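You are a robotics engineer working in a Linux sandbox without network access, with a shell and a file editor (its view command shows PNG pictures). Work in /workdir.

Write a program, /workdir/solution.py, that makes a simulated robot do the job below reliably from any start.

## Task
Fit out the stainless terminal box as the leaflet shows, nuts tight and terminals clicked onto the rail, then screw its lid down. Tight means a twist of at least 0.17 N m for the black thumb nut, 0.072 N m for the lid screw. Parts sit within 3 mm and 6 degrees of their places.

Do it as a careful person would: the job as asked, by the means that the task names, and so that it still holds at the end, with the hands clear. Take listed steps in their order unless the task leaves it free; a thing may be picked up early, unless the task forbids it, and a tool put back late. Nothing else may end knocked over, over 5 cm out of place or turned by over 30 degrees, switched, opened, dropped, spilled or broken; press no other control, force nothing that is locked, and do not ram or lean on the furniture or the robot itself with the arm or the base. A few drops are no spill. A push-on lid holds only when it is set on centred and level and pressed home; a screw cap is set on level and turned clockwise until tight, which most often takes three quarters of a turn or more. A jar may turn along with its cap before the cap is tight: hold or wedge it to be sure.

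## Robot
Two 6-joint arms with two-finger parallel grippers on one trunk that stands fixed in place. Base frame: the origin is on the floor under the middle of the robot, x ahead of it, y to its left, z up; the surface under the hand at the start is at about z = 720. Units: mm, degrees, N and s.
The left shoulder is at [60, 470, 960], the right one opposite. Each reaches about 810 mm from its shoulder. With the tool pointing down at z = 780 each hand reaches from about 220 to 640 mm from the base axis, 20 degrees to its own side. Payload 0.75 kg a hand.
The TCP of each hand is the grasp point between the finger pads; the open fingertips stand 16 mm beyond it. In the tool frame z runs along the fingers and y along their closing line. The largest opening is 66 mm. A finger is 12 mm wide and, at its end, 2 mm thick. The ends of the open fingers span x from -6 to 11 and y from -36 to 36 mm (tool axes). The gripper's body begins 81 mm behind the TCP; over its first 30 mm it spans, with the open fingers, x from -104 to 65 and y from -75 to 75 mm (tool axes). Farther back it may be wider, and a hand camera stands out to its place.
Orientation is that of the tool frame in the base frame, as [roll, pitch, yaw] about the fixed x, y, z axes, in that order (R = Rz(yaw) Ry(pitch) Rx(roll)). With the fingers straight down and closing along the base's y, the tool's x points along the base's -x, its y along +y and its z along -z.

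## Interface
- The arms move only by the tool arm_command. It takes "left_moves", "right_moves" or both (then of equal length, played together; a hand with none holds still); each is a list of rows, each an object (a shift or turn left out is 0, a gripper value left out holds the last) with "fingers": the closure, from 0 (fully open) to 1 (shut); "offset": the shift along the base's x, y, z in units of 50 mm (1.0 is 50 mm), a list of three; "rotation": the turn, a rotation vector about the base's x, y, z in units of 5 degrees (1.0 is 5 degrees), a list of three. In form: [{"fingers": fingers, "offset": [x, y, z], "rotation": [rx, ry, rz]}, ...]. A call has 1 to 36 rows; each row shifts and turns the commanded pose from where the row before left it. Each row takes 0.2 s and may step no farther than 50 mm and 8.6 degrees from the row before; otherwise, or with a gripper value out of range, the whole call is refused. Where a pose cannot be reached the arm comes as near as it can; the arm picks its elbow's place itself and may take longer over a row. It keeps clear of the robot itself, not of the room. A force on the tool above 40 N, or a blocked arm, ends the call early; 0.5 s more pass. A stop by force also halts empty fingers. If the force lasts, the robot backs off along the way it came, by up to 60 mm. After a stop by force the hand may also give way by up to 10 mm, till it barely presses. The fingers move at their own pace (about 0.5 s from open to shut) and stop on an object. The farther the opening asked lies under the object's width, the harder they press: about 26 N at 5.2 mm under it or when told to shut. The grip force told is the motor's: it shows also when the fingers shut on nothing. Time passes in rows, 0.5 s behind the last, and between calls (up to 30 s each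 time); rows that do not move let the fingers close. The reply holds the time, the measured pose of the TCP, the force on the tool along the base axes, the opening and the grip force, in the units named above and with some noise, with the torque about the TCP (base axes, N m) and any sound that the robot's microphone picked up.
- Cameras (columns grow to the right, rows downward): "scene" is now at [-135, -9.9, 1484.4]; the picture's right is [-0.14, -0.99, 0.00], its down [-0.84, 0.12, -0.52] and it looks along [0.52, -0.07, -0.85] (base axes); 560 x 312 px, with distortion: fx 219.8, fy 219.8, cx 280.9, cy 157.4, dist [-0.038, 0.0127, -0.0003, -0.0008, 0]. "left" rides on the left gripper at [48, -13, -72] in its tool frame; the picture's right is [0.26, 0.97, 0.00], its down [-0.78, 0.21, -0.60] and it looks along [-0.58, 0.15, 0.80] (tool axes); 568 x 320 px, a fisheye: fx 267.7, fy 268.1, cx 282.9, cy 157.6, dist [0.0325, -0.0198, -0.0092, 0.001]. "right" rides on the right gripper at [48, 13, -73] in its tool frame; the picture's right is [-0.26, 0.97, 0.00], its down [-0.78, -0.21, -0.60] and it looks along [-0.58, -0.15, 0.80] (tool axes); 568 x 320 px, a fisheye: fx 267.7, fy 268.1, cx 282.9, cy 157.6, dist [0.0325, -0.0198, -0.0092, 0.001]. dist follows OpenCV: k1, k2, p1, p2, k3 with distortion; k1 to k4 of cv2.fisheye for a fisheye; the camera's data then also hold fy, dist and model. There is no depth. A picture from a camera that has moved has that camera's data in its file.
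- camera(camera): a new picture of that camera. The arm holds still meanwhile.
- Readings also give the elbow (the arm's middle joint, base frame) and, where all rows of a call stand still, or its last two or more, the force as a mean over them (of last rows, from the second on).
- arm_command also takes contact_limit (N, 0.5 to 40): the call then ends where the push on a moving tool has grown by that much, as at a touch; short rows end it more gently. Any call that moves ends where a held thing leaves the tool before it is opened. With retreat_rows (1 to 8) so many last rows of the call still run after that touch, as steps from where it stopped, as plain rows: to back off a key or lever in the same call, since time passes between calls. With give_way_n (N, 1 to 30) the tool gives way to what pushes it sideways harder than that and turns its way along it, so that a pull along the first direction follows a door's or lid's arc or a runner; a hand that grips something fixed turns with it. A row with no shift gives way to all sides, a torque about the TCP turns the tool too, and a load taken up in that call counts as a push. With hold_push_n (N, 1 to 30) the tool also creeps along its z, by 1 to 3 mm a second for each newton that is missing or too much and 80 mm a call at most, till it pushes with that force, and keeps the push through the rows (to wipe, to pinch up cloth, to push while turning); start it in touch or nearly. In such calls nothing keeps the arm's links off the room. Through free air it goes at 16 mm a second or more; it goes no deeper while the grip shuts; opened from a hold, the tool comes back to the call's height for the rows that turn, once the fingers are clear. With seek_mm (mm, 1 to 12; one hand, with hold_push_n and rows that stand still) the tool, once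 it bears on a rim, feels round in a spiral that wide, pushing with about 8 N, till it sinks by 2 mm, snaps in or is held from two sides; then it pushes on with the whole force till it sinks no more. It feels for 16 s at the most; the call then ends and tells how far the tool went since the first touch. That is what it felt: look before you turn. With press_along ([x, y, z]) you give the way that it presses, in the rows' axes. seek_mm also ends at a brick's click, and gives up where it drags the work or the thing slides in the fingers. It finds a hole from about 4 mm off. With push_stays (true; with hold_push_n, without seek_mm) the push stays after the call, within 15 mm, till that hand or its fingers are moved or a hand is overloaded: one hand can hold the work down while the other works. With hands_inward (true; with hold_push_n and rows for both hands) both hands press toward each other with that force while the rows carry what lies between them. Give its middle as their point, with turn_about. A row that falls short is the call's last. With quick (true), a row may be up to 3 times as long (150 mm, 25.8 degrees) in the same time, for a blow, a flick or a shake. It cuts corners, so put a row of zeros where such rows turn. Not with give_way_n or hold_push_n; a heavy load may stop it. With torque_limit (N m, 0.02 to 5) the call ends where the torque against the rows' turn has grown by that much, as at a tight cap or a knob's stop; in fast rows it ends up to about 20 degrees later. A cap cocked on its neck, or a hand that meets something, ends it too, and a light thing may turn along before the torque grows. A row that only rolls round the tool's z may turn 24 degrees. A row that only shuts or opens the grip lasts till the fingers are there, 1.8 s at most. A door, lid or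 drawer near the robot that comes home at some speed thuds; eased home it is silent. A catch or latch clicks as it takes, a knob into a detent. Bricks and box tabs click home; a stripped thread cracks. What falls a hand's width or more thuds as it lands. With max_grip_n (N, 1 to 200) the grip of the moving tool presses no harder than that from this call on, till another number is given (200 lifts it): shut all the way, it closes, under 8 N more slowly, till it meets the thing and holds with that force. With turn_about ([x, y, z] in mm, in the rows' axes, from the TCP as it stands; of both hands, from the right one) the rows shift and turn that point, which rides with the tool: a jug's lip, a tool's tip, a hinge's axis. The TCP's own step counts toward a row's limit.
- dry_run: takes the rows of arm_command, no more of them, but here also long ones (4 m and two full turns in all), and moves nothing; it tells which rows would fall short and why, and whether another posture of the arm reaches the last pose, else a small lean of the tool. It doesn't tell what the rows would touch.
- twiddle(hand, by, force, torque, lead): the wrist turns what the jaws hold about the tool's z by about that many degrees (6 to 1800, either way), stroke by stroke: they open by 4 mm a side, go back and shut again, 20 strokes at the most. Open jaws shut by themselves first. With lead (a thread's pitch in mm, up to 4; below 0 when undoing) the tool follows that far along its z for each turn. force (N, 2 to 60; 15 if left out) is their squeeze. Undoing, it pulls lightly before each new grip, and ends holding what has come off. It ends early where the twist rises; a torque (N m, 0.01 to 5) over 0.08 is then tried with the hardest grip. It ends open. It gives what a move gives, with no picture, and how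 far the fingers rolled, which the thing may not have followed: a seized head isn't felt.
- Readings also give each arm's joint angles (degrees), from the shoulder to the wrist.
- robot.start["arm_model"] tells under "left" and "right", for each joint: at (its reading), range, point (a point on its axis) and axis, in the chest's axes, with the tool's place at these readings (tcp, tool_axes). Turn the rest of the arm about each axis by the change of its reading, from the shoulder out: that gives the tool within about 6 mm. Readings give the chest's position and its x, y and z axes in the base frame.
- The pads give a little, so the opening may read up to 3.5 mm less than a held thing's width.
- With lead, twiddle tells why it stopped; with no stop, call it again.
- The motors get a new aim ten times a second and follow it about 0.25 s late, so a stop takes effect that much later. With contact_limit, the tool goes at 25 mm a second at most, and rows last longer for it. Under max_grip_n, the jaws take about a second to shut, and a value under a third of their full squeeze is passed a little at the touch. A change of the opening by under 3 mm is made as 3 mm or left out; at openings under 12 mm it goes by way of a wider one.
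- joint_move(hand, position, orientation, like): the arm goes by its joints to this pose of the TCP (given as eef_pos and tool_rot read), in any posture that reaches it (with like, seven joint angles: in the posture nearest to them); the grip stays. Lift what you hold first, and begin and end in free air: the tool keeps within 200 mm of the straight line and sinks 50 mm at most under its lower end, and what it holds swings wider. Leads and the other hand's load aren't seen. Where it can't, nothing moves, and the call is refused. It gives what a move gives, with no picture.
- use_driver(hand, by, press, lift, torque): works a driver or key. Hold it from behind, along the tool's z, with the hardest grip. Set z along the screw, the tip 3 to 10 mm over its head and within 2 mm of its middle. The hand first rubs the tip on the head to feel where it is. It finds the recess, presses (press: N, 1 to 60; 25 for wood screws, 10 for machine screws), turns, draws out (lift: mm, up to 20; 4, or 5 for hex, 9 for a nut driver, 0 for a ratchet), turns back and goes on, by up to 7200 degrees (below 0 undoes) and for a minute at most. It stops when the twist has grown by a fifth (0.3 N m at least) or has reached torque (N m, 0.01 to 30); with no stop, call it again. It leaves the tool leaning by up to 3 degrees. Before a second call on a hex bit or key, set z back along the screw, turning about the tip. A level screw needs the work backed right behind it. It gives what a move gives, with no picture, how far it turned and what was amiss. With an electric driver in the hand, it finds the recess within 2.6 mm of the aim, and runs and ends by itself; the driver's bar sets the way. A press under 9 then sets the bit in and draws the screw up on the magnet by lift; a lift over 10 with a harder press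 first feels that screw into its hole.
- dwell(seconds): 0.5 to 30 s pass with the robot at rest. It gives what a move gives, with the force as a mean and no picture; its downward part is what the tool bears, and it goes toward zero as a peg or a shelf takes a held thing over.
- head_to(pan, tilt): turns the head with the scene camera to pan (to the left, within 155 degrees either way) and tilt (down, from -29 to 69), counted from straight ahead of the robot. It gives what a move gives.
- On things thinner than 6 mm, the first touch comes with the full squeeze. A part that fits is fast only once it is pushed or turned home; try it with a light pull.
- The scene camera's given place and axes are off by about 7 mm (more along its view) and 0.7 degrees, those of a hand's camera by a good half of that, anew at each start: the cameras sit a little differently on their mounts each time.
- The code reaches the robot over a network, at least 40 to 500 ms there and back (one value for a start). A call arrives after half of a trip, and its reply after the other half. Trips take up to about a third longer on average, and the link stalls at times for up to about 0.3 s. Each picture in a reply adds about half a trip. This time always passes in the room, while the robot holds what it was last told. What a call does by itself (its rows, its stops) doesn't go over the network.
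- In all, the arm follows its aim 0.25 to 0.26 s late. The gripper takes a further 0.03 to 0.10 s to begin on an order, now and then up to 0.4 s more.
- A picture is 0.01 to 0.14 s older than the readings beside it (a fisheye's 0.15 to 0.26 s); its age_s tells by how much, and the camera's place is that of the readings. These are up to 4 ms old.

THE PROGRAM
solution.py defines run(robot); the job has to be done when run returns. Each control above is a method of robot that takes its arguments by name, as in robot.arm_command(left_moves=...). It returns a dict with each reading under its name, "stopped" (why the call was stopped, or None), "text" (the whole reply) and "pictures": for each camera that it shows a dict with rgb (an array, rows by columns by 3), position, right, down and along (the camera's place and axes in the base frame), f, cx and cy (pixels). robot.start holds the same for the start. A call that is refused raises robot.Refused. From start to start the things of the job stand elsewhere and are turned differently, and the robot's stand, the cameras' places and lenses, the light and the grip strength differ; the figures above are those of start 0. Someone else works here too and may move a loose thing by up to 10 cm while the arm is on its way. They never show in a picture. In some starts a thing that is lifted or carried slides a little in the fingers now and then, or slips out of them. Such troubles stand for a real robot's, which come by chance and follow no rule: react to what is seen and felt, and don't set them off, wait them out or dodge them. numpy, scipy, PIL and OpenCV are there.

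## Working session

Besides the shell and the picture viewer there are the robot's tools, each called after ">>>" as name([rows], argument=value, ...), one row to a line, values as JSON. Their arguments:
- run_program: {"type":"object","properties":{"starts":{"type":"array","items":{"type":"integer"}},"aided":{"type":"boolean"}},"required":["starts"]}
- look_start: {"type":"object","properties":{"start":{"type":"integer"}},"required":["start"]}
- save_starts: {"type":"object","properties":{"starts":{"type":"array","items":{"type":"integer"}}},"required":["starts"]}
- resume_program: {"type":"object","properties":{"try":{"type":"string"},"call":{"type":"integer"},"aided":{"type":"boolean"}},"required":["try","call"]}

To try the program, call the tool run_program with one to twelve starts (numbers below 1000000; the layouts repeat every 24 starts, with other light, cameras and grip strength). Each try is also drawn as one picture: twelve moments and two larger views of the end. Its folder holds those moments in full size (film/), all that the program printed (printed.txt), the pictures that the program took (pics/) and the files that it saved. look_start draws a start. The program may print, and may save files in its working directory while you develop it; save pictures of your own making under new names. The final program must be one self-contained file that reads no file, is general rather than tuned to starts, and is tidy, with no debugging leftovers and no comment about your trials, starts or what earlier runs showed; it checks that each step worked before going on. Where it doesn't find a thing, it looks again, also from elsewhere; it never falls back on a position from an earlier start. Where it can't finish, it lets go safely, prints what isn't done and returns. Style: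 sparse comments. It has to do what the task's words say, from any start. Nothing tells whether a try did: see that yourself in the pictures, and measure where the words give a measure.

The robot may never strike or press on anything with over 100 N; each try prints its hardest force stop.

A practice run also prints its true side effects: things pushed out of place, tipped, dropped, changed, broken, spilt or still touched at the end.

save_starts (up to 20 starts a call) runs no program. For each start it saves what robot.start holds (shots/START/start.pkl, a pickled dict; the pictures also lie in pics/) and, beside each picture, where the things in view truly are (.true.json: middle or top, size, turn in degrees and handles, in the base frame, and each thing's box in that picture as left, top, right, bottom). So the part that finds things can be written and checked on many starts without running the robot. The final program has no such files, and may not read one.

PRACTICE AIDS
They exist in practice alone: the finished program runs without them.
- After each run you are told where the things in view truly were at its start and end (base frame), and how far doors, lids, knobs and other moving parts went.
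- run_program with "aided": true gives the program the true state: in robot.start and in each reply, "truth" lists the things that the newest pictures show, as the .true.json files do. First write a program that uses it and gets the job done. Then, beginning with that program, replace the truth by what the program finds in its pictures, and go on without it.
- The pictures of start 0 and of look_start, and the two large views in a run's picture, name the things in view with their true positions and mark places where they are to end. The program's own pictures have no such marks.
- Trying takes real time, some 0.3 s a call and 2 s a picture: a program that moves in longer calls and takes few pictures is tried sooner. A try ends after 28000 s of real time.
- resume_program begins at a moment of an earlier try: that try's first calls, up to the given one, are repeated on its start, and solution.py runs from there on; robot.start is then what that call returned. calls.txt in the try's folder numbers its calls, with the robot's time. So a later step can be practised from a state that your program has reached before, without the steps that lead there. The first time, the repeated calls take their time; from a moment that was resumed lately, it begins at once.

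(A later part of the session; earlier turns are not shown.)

View /workdir/v/a.png

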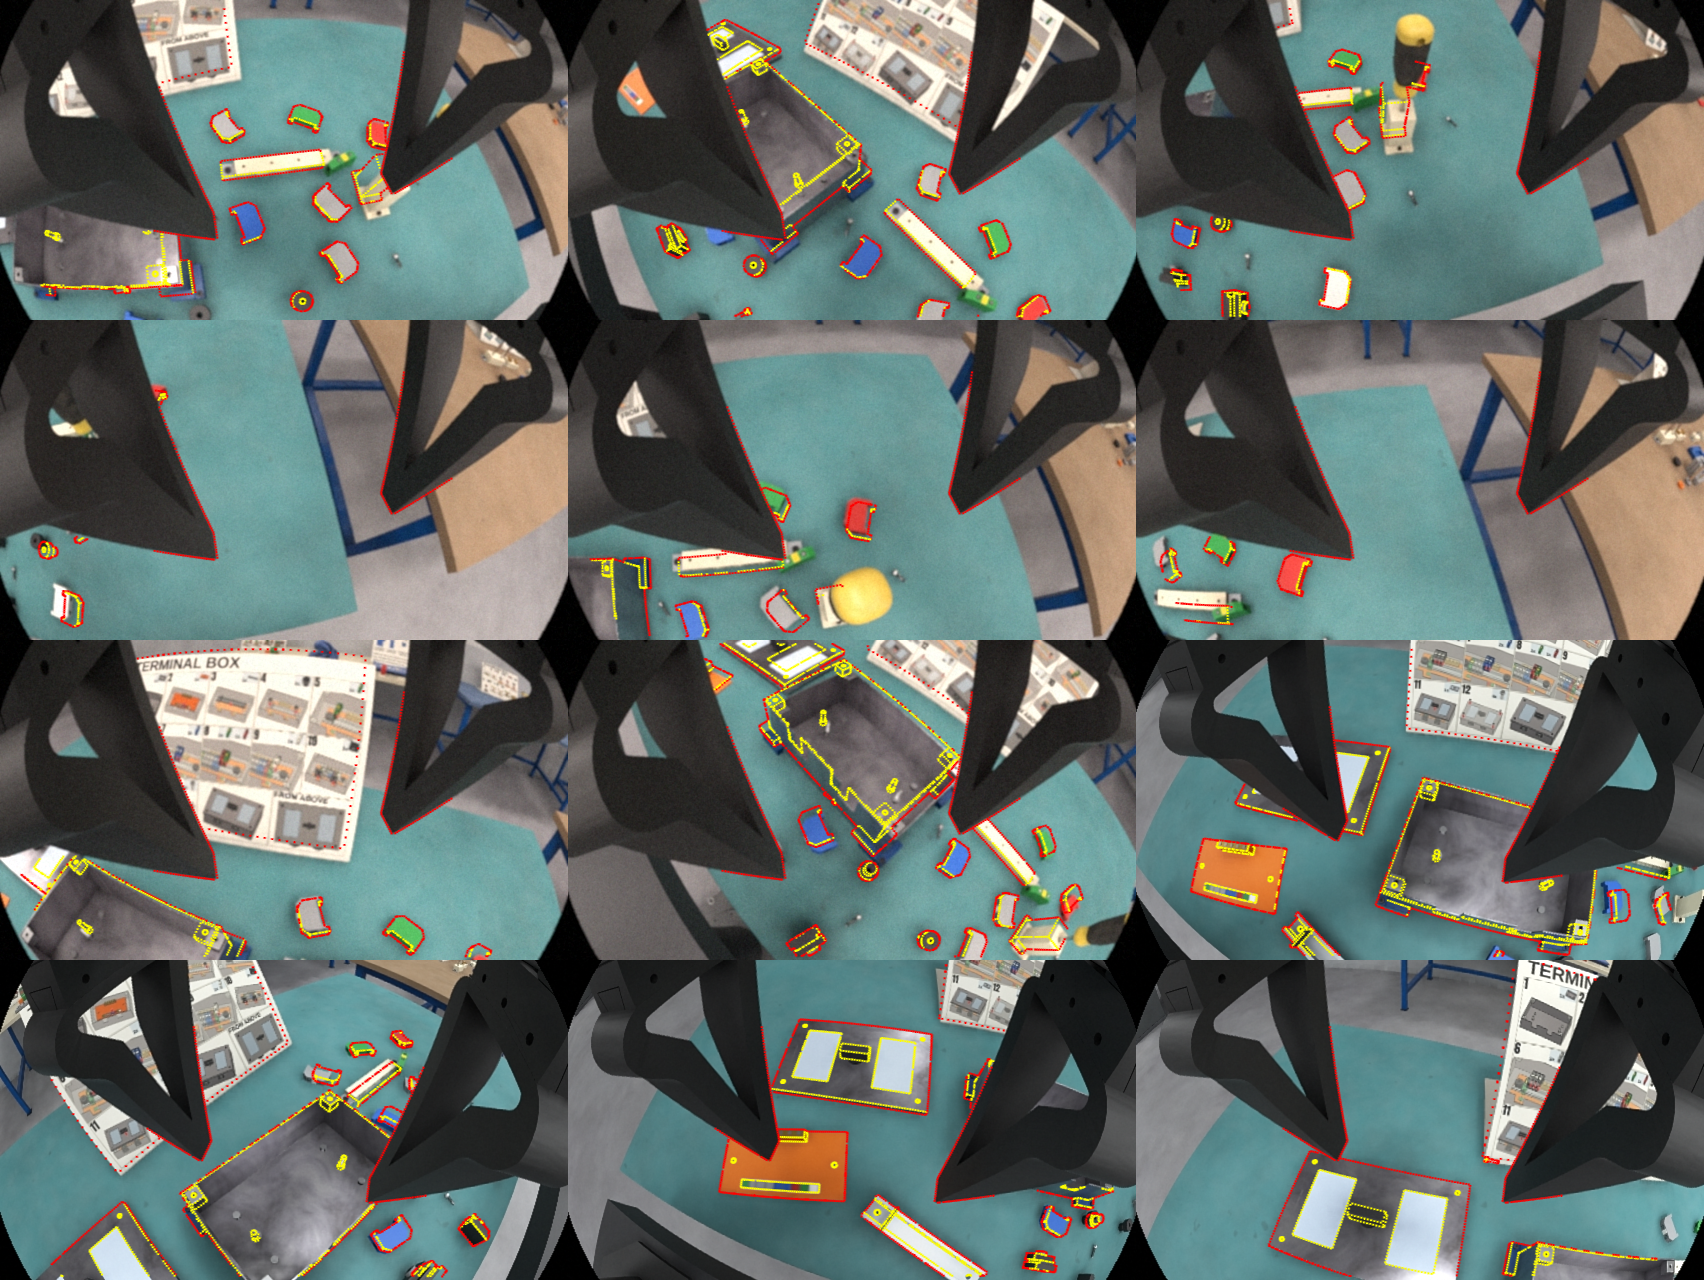

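```bash
cd /workdir && ls -la . src && wc -l src/*.py
```

```text
.:
total 16464
drwxr-xr-x  9 agent agent     4096 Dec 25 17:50 .
drwxr-xr-x 22 root  root      4096 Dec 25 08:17 ..
drwxr-xr-x  2 agent agent     4096 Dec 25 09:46 __pycache__
-rw-r--r--  1 agent agent     6636 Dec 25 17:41 a_geom.py
-rw-r--r--  1 agent agent     7164 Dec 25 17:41 ba.py
-rw-r--r--  1 agent agent   366683 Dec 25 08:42 ba0.pkl
-rw-r--r--  1 agent agent    10348 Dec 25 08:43 ba1.pkl
-rw-r--r--  1 agent agent 16197511 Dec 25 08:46 ba2.pkl
-rw-r--r--  1 agent agent       35 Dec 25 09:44 build.sh
-rw-r--r--  1 agent agent     1337 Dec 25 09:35 c1.py
-rw-r--r--  1 agent agent     1221 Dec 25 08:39 cal1.py
-rw-r--r--  1 agent agent     1172 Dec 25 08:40 cal2.py
-rw-r--r--  1 agent agent      630 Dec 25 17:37 data.py
-rw-r--r--  1 agent agent     2073 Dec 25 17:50 dev.py
-rw-r--r--  1 agent agent      375 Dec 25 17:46 ed.py
-rw-r--r--  1 agent agent      485 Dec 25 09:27 f0.py
-rw-r--r--  1 agent agent     1860 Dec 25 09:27 f1.py
-rw-r--r--  1 agent agent     1174 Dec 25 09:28 f2.py
-rw-r--r--  1 agent agent     1958 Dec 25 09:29 f3.py
-rw-r--r--  1 agent agent      898 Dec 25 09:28 fing.pkl
-rw-r--r--  1 agent agent     1128 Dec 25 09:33 g1.py
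-rw-r--r--  1 agent agent     1776 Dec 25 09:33 g2.py
-rw-r--r--  1 agent agent     1735 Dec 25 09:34 g3.py
-rw-r--r--  1 agent agent     1656 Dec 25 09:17 id1.py
-rw-r--r--  1 agent agent     1333 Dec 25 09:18 id2.py
-rw-r--r--  1 agent agent      501 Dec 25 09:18 id3.py
-rw-r--r--  1 agent agent      588 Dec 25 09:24 id4.py
-rw-r--r--  1 agent agent    56202 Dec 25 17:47 job.py
-rw-r--r--  1 agent agent      962 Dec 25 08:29 kin0.py
-rw-r--r--  1 agent agent      538 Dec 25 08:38 mont.py
drwxr-xr-x  2 agent agent     4096 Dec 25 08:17 pics
-rw-r--r--  1 agent agent     1110 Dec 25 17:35 r1.py
-rw-r--r--  1 agent agent     1387 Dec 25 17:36 r2.py
-rw-r--r--  1 agent agent     1160 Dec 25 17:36 r3.py
drwxr-xr-x 23 agent agent     4096 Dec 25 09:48 runs
-rw-r--r--  1 agent agent      436 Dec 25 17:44 s1.py
-rw-r--r--  1 agent agent      434 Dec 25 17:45 s1b.py
-rw-r--r--  1 agent agent      660 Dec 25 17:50 s2.py
-rw-r--r--  1 agent agent     3322 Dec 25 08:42 shapes0.py
drwxr-xr-x 26 agent agent     4096 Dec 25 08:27 shots
-rw-r--r--  1 agent agent     2964 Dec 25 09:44 solution.py
drwxr-xr-x  2 agent agent     4096 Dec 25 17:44 src
drwxr-xr-x  3 agent agent     4096 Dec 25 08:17 start0
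-rw-r--r--  1 agent agent     1270 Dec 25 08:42 t1.py
-rw-r--r--  1 agent agent     1772 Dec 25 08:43 t2.py
-rw-r--r--  1 agent agent     1101 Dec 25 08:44 t3.py
-rw-r--r--  1 agent agent     1409 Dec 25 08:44 t4.py
-rw-r--r--  1 agent agent     2157 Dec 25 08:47 t5.py
-rw-r--r--  1 agent agent      613 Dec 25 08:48 t6.py
-rw-r--r--  1 agent agent     1160 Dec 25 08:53 t7.py
-rw-r--r--  1 agent agent     1713 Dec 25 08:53 t8.py
-rw-r--r--  1 agent agent     2667 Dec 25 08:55 t9.py
drwxr-xr-x  2 agent agent     4096 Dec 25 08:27 v
-rw-r--r--  1 agent agent     3567 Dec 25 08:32 xlib.py

src:
total 76
drwxr-xr-x 2 agent agent  4096 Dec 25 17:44 .
drwxr-xr-x 9 agent agent  4096 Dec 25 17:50 ..
-rw-r--r-- 1 agent agent  6356 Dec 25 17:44 a_geom.py
-rw-r--r-- 1 agent agent  2764 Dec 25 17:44 b_kin.py
-rw-r--r-- 1 agent agent  6185 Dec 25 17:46 c_parts.py
-rw-r--r-- 1 agent agent  3752 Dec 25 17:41 d_belief.py
-rw-r--r-- 1 agent agent 10199 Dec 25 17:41 e_arm.py
-rw-r--r-- 1 agent agent 17167 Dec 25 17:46 f_see.py
-rw-r--r-- 1 agent agent  9779 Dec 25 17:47 g_scene.py
  182 src/a_geom.py
   71 src/b_kin.py
  116 src/c_parts.py
  114 src/d_belief.py
  222 src/e_arm.py
  319 src/f_see.py
  172 src/g_scene.py
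 1196 total
```

```bash
cd /workdir && cat src/a_geom.py src/b_kin.py src/c_parts.py
```

```text
from functools import cached_property, lru_cache

import cv2
import numpy as np
from scipy import ndimage
from scipy.spatial import ConvexHull
from scipy.spatial.transform import Rotation

TABLE = 720.0
EX, EY, EZ = np.eye(3)


# ---------------------------------------------------------------- poses

def unit(v):
    v = np.asarray(v, float)
    return v / np.maximum(np.linalg.norm(v, axis=-1, keepdims=True), 1e-12)


def turn(v):
    """Rotation matrix of a rotation vector in degrees."""
    return cv2.Rodrigues(np.radians(np.asarray(v, float)))[0]


def turn_of(R):
    return Rotation.from_matrix(R).as_rotvec(degrees=True)


def pose(p=(0, 0, 0), R=None):
    T = np.eye(4)
    T[:3, 3] = p
    if R is not None:
        T[:3, :3] = R
    return T


def shift(x=0.0, y=0.0, z=0.0):
    return pose((x, y, z))


def spin(x=0.0, y=0.0, z=0.0):
    return pose(R=turn((x, y, z)))


def inv(T):
    return pose(-T[:3, :3].T @ T[:3, 3], T[:3, :3].T)


def apply(T, P):
    return np.asarray(P, float) @ T[:3, :3].T + T[:3, 3]


def nudge(T, d):
    """Shift by d[:3] and turn by d[3:] about the pose's own origin, in base axes."""
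    return pose(T[:3, 3] + d[:3], turn(d[3:]) @ T[:3, :3])


def gap(A, B):
    """The nudge that takes B to A."""
    return np.r_[A[:3, 3] - B[:3, 3], turn_of(A[:3, :3] @ B[:3, :3].T)]


def heading(v):
    return np.degrees(np.arctan2(v[1], v[0]))


def wrap(a, period=360.0):
    return (a + period / 2) % period - period / 2


# ---------------------------------------------------------------- solids

class Solid:
    """A convex body with its sharp edges; round ones also know their axis."""

    def __init__(self, points, edges=()):
        self.points = np.asarray(points, float)
        self.edges = np.asarray(edges, int).reshape(-1, 2)
        self.barrel = None
        planes = ConvexHull(self.points).equations
        self.planes = planes[np.unique(planes.round(4) + 0.0, axis=0, return_index=True)[1]]


def arrange(points, axes):
    return np.asarray(points, float)[..., [axes.index(a) for a in "xyz"]]


def prism(outline, lo, hi, axes="xyz"):
    n = len(outline)
    points = [(u, v, w) for w in (lo, hi) for u, v in outline]
    edges = [e for i in range(n) for e in ((i, (i + 1) % n), (n + i, n + (i + 1) % n), (i, n + i))]
    return Solid(arrange(points, axes), edges)


def block(x0, x1, y0, y1, z0, z1):
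    return prism([(x0, y0), (x1, y0), (x1, y1), (x0, y1)], z0, z1)


def circle(u, v, r, n=16):
    a = (np.arange(n) + 0.5) * 2 * np.pi / n
    r = r * (1 + 3.3 / n ** 2)
    return np.c_[u + r * np.cos(a), v + r * np.sin(a)]


def cylinder(u, v, r, lo, hi, axes="xyz", n=16):
    s = prism(circle(u, v, r, n), lo, hi, axes)
    s.edges = s.edges[np.abs(s.edges[:, 0] - s.edges[:, 1]) != n]
    s.barrel = (arrange((u, v, lo), axes), arrange((u, v, hi), axes), r)
    return s


def decal(outline, w, axes="xyz"):
    return arrange([(u, v, w) for u, v in outline], axes)


def rect(u0, u1, v0, v1):
    return [(u0, v0), (u1, v0), (u1, v1), (u0, v1)]


class Model:
    """A rigid part: convex solids, flat marks on them, and points along all its edges."""

    def __init__(self, solids, marks=(), step=2.0):
        self.solids = solids
        self.planes = np.concatenate([s.planes for s in solids])
        self.first = np.cumsum([0] + [len(s.planes) for s in solids[:-1]])
        self.corners = np.concatenate([s.points for s in solids])
        self.middle = (self.corners.min(0) + self.corners.max(0)) / 2
        self.radius = np.linalg.norm(self.corners - self.middle, axis=1).max()
        lines = [(s.points[a], s.points[b], True) for s in solids for a, b in s.edges]
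        lines += [(p[i - 1], p[i], False) for p in marks for i in range(len(p))]
        ends = np.array([l[:2] for l in lines]).reshape(-1, 2, 3)
        count = np.maximum(1, np.linalg.norm(ends[:, 1] - ends[:, 0], axis=1) // step).astype(int)
        line = np.repeat(np.arange(len(lines)), count)
        frac = np.concatenate([(np.arange(c) + 0.5) / c for c in count] + [[]])
        along = ends[line, 1] - ends[line, 0]
        P, T = ends[line, 0] + along * frac[:, None], unit(along)
        keep = ~np.array([l[2] for l in lines], bool)[line] | self.creased(P, T)
        self.P, self.T = P[keep], T[keep]

    def depth(self, P):
        """Signed distance to the surface, negative inside (a lower bound outside)."""
        d = P @ self.planes[:, :3].T + self.planes[:, 3]
        return np.maximum.reduceat(d, self.first, axis=1).min(1)

    def creased(self, P, T):
        u = unit(np.cross(T, (0.31, 0.57, 0.76)))
        v = np.cross(T, u)
        inside = sum((self.depth(P + 0.05 * (np.cos(a) * u + np.sin(a) * v)) < 0).astype(int)
                     for a in np.arange(24) * np.pi / 12)
        return (inside != 12) & (inside != 24)

    def entry(self, eye, rays):
        """How far along each ray the part begins (inf: missed)."""
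        out = np.full(len(rays), np.inf)
        to = self.middle - eye
        near = np.linalg.norm(np.cross(unit(rays), to), axis=1) < self.radius
        if near.any():
            slope = rays[near] @ self.planes[:, :3].T
            slope[np.abs(slope) < 1e-9] = 1e-9
            t = -(self.planes[:, :3] @ eye + self.planes[:, 3]) / slope
            t_in = np.maximum.reduceat(np.where(slope < 0, t, 0), self.first, axis=1)
            t_out = np.minimum.reduceat(np.where(slope > 0, t, np.inf), self.first, axis=1)
            out[near] = np.where(t_in < t_out - 1e-4, t_in, np.inf).min(1)
        return out

    def limbs(self, eye):
        """Points on the outlines of the round solids, as seen from eye."""
        P, T = [np.zeros((0, 3))], [np.zeros((0, 3))]
        for s in self.solids:
            if s.barrel:
                a, b, r = s.barrel
                axis = unit(b - a)
                e = eye - a - axis * ((eye - a) @ axis)
                c = r / max(np.linalg.norm(e), 1e-6)
                if c < 0.5:
                    n = int(min(12, max(1, np.linalg.norm(b - a) // 1.5)))
                    for side in (-1, 1):
                        out = c * unit(e) + side * np.sqrt(1 - c * c) * np.cross(axis, unit(e))
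                        P.append(a + r * out + np.outer((np.arange(n) + 0.5) / n, b - a))
                        T.append(np.tile(axis, (n, 1)))
        return np.concatenate(P), np.concatenate(T)


# ---------------------------------------------------------------- arm kinematics, in the shoulder's frame

UPPER_ARM, FOREARM, HAND = np.array([59.55, 0.0, 300.0]), 300.0, 199.8
CRANK = np.degrees(np.arctan2(UPPER_ARM[0], UPPER_ARM[2]))
JOINT_AXES = (2, 1, 1, 2, 1, 2)
JOINT_LOW = np.array([-110, -60, CRANK + 14, -165, 14, -168])
JOINT_HIGH = np.array([110, 68, 150, 165, 121, 168])


def rotations(axis, degrees):
    a = np.radians(degrees)
    R = np.zeros(np.shape(a) + (3, 3))
    i, j = (axis + 1) % 3, (axis + 2) % 3
    R[..., axis, axis] = 1
    R[..., i, i] = R[..., j, j] = np.cos(a)
    R[..., j, i] = np.sin(a)
    R[..., i, j] = -R[..., j, i]
    return R


def chain(q):
    """Tool pose, joint axes and points on them, for any stack of joint angles."""
    R, p = np.eye(3), np.zeros(q.shape[:-1] + (3,))
    axes, points = [], []
    for j, link in enumerate((0 * EZ, UPPER_ARM, FOREARM * EZ, 0 * EZ, 0 * EZ, HAND * EZ)):
        R = R @ rotations(JOINT_AXES[j], q[..., j])
        axes.append(R[..., JOINT_AXES[j]])
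        points.append(p)
        p = p + R @ link
    T = np.zeros(q.shape[:-1] + (4, 4))
    T[..., :3, :3], T[..., :3, 3], T[..., 3, 3] = R, p, 1
    return T, np.stack(axes, -2), np.stack(points, -2)


def forward(q):
    return chain(q)[0]


def backward(T):
    """Joint angles, elbow up, for any stack of tool poses; the elbow's is nan out of reach."""
    R = T[..., :3, :3]
    w = T[..., :3, 3] - HAND * R[..., 2]
    r, a = np.hypot(w[..., 0], w[..., 1]), np.linalg.norm(UPPER_ARM)
    c = (r ** 2 + w[..., 2] ** 2 - a ** 2 - FOREARM ** 2) / (2 * a * FOREARM)
    bend = np.arccos(np.clip(c, -1, 1))
    waist = np.degrees(np.arctan2(w[..., 1], w[..., 0]))
    shoulder = np.degrees(np.arctan2(r, w[..., 2]) - np.arctan2(FOREARM * np.sin(bend), a + FOREARM * np.cos(bend))) - CRANK
    elbow = np.degrees(bend) + CRANK
    M = np.swapaxes(rotations(2, waist) @ rotations(1, shoulder + elbow), -1, -2) @ R
    wrist = np.degrees([np.arctan2(M[..., 1, 2], M[..., 0, 2]), np.arccos(np.clip(M[..., 2, 2], -1, 1)),
                        np.arctan2(M[..., 2, 1], -M[..., 2, 0])])
    return np.stack([waist, shoulder, np.where(c <= 1, elbow, np.nan), *wrist], -1)


def joint_jacobian(q):
    """Nudge of the tool per degree of each joint."""
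    T, axes, points = chain(q)
    return np.r_[np.radians(np.cross(axes, T[:3, 3] - points)).T, axes.T]


def within_range(q):
    return ((q > JOINT_LOW) & (q < JOINT_HIGH)).all(-1)


def refine(q, T, sigma):
    """Rounded joint readings made finer by a reading of the tool's pose."""
    w = 1 / np.repeat(sigma, 3)
    A = np.r_[joint_jacobian(q) * w[:, None], np.eye(6) / 0.04]
    return q + np.linalg.lstsq(A, np.r_[gap(T, forward(q)) * w, np.zeros(6)], rcond=None)[0]


# ---------------------------------------------------------------- the parts, each in its own frame

SIGNS = (-1, 1)
HALF_TURN = [np.eye(4), spin(z=180)]
ANY_TURN = [spin(z=a) for a in range(0, 360, 15)]


class Grip:
    """Fingers shut along one axis of a part, their tips at a point; any lean about that axis."""

    def __init__(self, point, axis, width, cost=0.0, depths=(0,), final=True, leans=range(0, 360, 5), spare=11):
        self.width, self.cost, self.final, self.opening = width, cost, final, min(64, width + spare)
        y = np.asarray(axis, float)
        z = -EZ if abs(y[2]) < 0.5 else -EX
        self.tools, self.depths = [], []
        for lean in leans:
            along = turn(y * lean) @ z
            for side in SIGNS:
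                R = np.c_[np.cross(side * y, along), side * y, along]
                self.tools += [pose(point + along * d, R) @ inv(pose(TIP)) for d in depths]
                self.depths += [max(depths) - d for d in depths]


class Kind:
    def __init__(self, name, model, rests=((0, 0, 0),), twins=HALF_TURN[:1], grips=(), mass=0.01, spot=None):
        self.name, self.model, self.twins, self.mass, self.spot = name, model, twins, mass, spot
        self.rests = [self.resting(turn(r)) for r in rests]
        self.grips = [g for g in grips for _ in g.tools]
        self.tools = np.array([T for g in grips for T in g.tools])
        self.costs = np.array([g.cost + 0.25 * d for g in grips for d in g.depths])

    def resting(self, R):
        middle = R @ self.model.middle
        return pose((-middle[0], -middle[1], -(self.model.corners @ R[2]).min()), R)


TIP = np.array([3.85, 0.0, 15.3])
STUDS = [(-78, 0), (78, 0)]
LID_HOLES = [(-108, 63), (108, -63), (108, 63), (-108, -63)]
NOTCHES = (-45, 45)
BOX_TOP, POST_TOP, STUD_TOP, NOTCH_FLOOR = 73.5, 9.0, 30.0, 39.4
PLATE_TOP, RAIL_FLOOR, RAIL_TOP, LID_TOP = 12.0, 13.5, 27.0, 75.0
ROW = ["green", "grey", "grey", "grey", "blue", "blue", "red", "green", "white"]
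ROW_PITCH = 13.0


def box_model():
    solids = [block(-120, 120, -75, 75, 0, 2), block(-120, 120, 73.5, 75, 0, BOX_TOP),
              block(-120, 120, -75, -73.5, 0, NOTCH_FLOOR), block(-30, 30, -75, -73.5, NOTCH_FLOOR, BOX_TOP)]
    for a in SIGNS:
        solids += [block(a * 120, a * 118.5, -75, 75, 0, BOX_TOP), block(a * 60, a * 120, -75, -73.5, NOTCH_FLOOR, BOX_TOP),
                   cylinder(a * 78, 0, 3, POST_TOP, STUD_TOP, n=8), cylinder(a * 78, 0, 4.8, 2, POST_TOP, n=8)]
        for b in SIGNS:
            solids += [block(a * 99.3, a * 116.7, b * 54.3, b * 71.7, 60, BOX_TOP),
                       block(a * 121, a * 132.5, b * 45.4, b * 87.5, 0, 13.2), block(a * 90.4, a * 121, b * 76, b * 87.5, 0, 13.2)]
    return Model(solids, [decal(circle(x, y, 2.5, 12), BOX_TOP) for x, y in LID_HOLES], 3)


def rail_model():
    solids = [block(-92, 92, -11.6, 11.6, 0, 1.5), block(-62, -59, -17.2, 17.2, 15, 34)]
    for a in SIGNS:
        solids += [block(-92, 92, a * 11.6, a * 13.1, 0, 13.5), block(-92, 92, a * 11.6, a * 17.5, 13.5, 15)]
    return Model(solids, [decal(circle(x, y, 3.5), 1.5) for x, y in STUDS], 3)


def leaflet_model():
    up, back = np.array([0.53, 0.848]), np.array([2.0, 0.0])
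    cuts = np.linspace(0, 297, 9)
    return Model([prism([a * up, b * up, b * up + back, a * up + back], -210, 210, "xzy") for a, b in zip(cuts, cuts[1:])], step=12)


BOX = Kind("box", box_model())
LEAFLET = Kind("leaflet", leaflet_model())
STRIP = Kind("screw strip", Model([block(-72, 72, -12, 12, 0, 12.5), Solid(block(-92, 92, -11, 11, 0, 7).points)], step=4))
STAND = Kind("driver stand", Model([block(-16, 16, -16, 16, 6, 78), block(-25, 25, -17, 17, 0, 6), Solid(cylinder(0, 0, 5, 78, 108, n=8).points),
                                    Solid(cylinder(0, 0, 17, 108, 228, n=8).points)], step=4))
PLATE = Kind(
    "mounting plate",
    Model([block(-94, 94, -50, 50, 0, 3), block(-35, 35, 33.7, 45.9, 3, 20)],
          [decal(circle(x, y, 3.5), 3) for x, y in STUDS] + [decal(rect(-58.8, 58.8, -40, -28), 3)], 3),
    grips=[Grip((x, 39.8, 8), EY, 12, abs(x) / 10, leans=range(-45, 50, 5)) for x in (-20, 0, 20)],
    mass=0.15, spot=((0, -34, 3), 0))
RAIL = Kind(
    "rail", rail_model(),
    grips=[Grip((x, 0, 8), EY, 35, abs(x) / 10, leans=range(-50, 55, 5)) for x in (-20, 0, 20)],
    mass=0.06, spot=((-60.5, 0, 29), 2))
LID = Kind(
    "lid",
    Model([block(-124, 124, -79, 79, 0, 10.5), block(-23, 23, -7.5, 7.5, 16, 35.6)],
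          [decal(circle(x, y, 2.7), 10.5) for x, y in LID_HOLES] + [decal(rect(a * 35, a * 95.5, -52.2, 52.2), 10.5) for a in SIGNS], 4),
    twins=HALF_TURN, mass=0.3,
    grips=[Grip((0, 0, 21), EY, 15, leans=range(-50, 55, 5)), Grip((0, 0, 22), EX, 46, 1, leans=range(-50, 55, 5))])
TERMINAL = Kind(
    "terminal",
    Model([prism([(-24, 5), (24, 5), (24, 25), (16, 33), (-16, 33), (-24, 25)], -6, 6, "yzx")]
          + [block(-6, 6, a * 24, a * 18.1, 0, 5) for a in SIGNS], step=1.5),
    rests=[(0, 90, 0), (0, 0, 0), (0, 180, 0), (90, 0, 0)], twins=HALF_TURN,
    grips=[Grip((0, 0, 14), EY, 48, depths=(0, 2.5), leans=range(0, 360, 10)),
           Grip((0, 0, 19), EZ, 28, 1, (2.5,), False, range(0, 360, 30)), Grip((0, 0, 19), EX, 12, 1, (3,), False, range(0, 360, 30))])
NUT = Kind(
    "thumb nut", Model([cylinder(0, 0, 12, 16, 28, n=24), cylinder(0, 0, 7, 0, 16)], [decal(circle(0, 0, 3.2), 28)], 1.5),
    rests=[(0, 0, 0), (0, 90, 0), (0, 180, 0)], twins=ANY_TURN,
    grips=[Grip((0, 0, 22), EY, 24, depths=(3,), leans=range(0, 360, 10))])
ENTRY = Kind(
    "cable entry",
    Model([block(-19, 19, -9, 0, 0, 23.6), block(-14.5, 14.5, 0, 4, 0, 33.6), block(-19, 19, 4, 13, 0, 33.6),
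           cylinder(0, 12, 8, -14, -9, "xzy", n=12)], step=1.5),
    rests=[(0, 0, 0), (-90, 0, 0), (0, 90, 0), (0, 180, 0)],
    grips=[Grip((0, -0.5, 14), EY, 27, depths=(2,), leans=range(0, 360, 10)),
           Grip((0, 6, 16), EX, 38, 1, (2,), False, range(0, 360, 10))])
SCREW = Kind(
    "lid screw", Model([cylinder(0, 0, 4, 0, 4, n=12), cylinder(0, 0, 2, -17.5, 0, n=8)], step=1),
    rests=[(0, 83.5, 0)], twins=ANY_TURN, mass=0.002,
    grips=[Grip((0, 0, 2), EY, 8, depths=(-1, 0.5, 2), leans=range(0, 360, 5), spare=10)])
```

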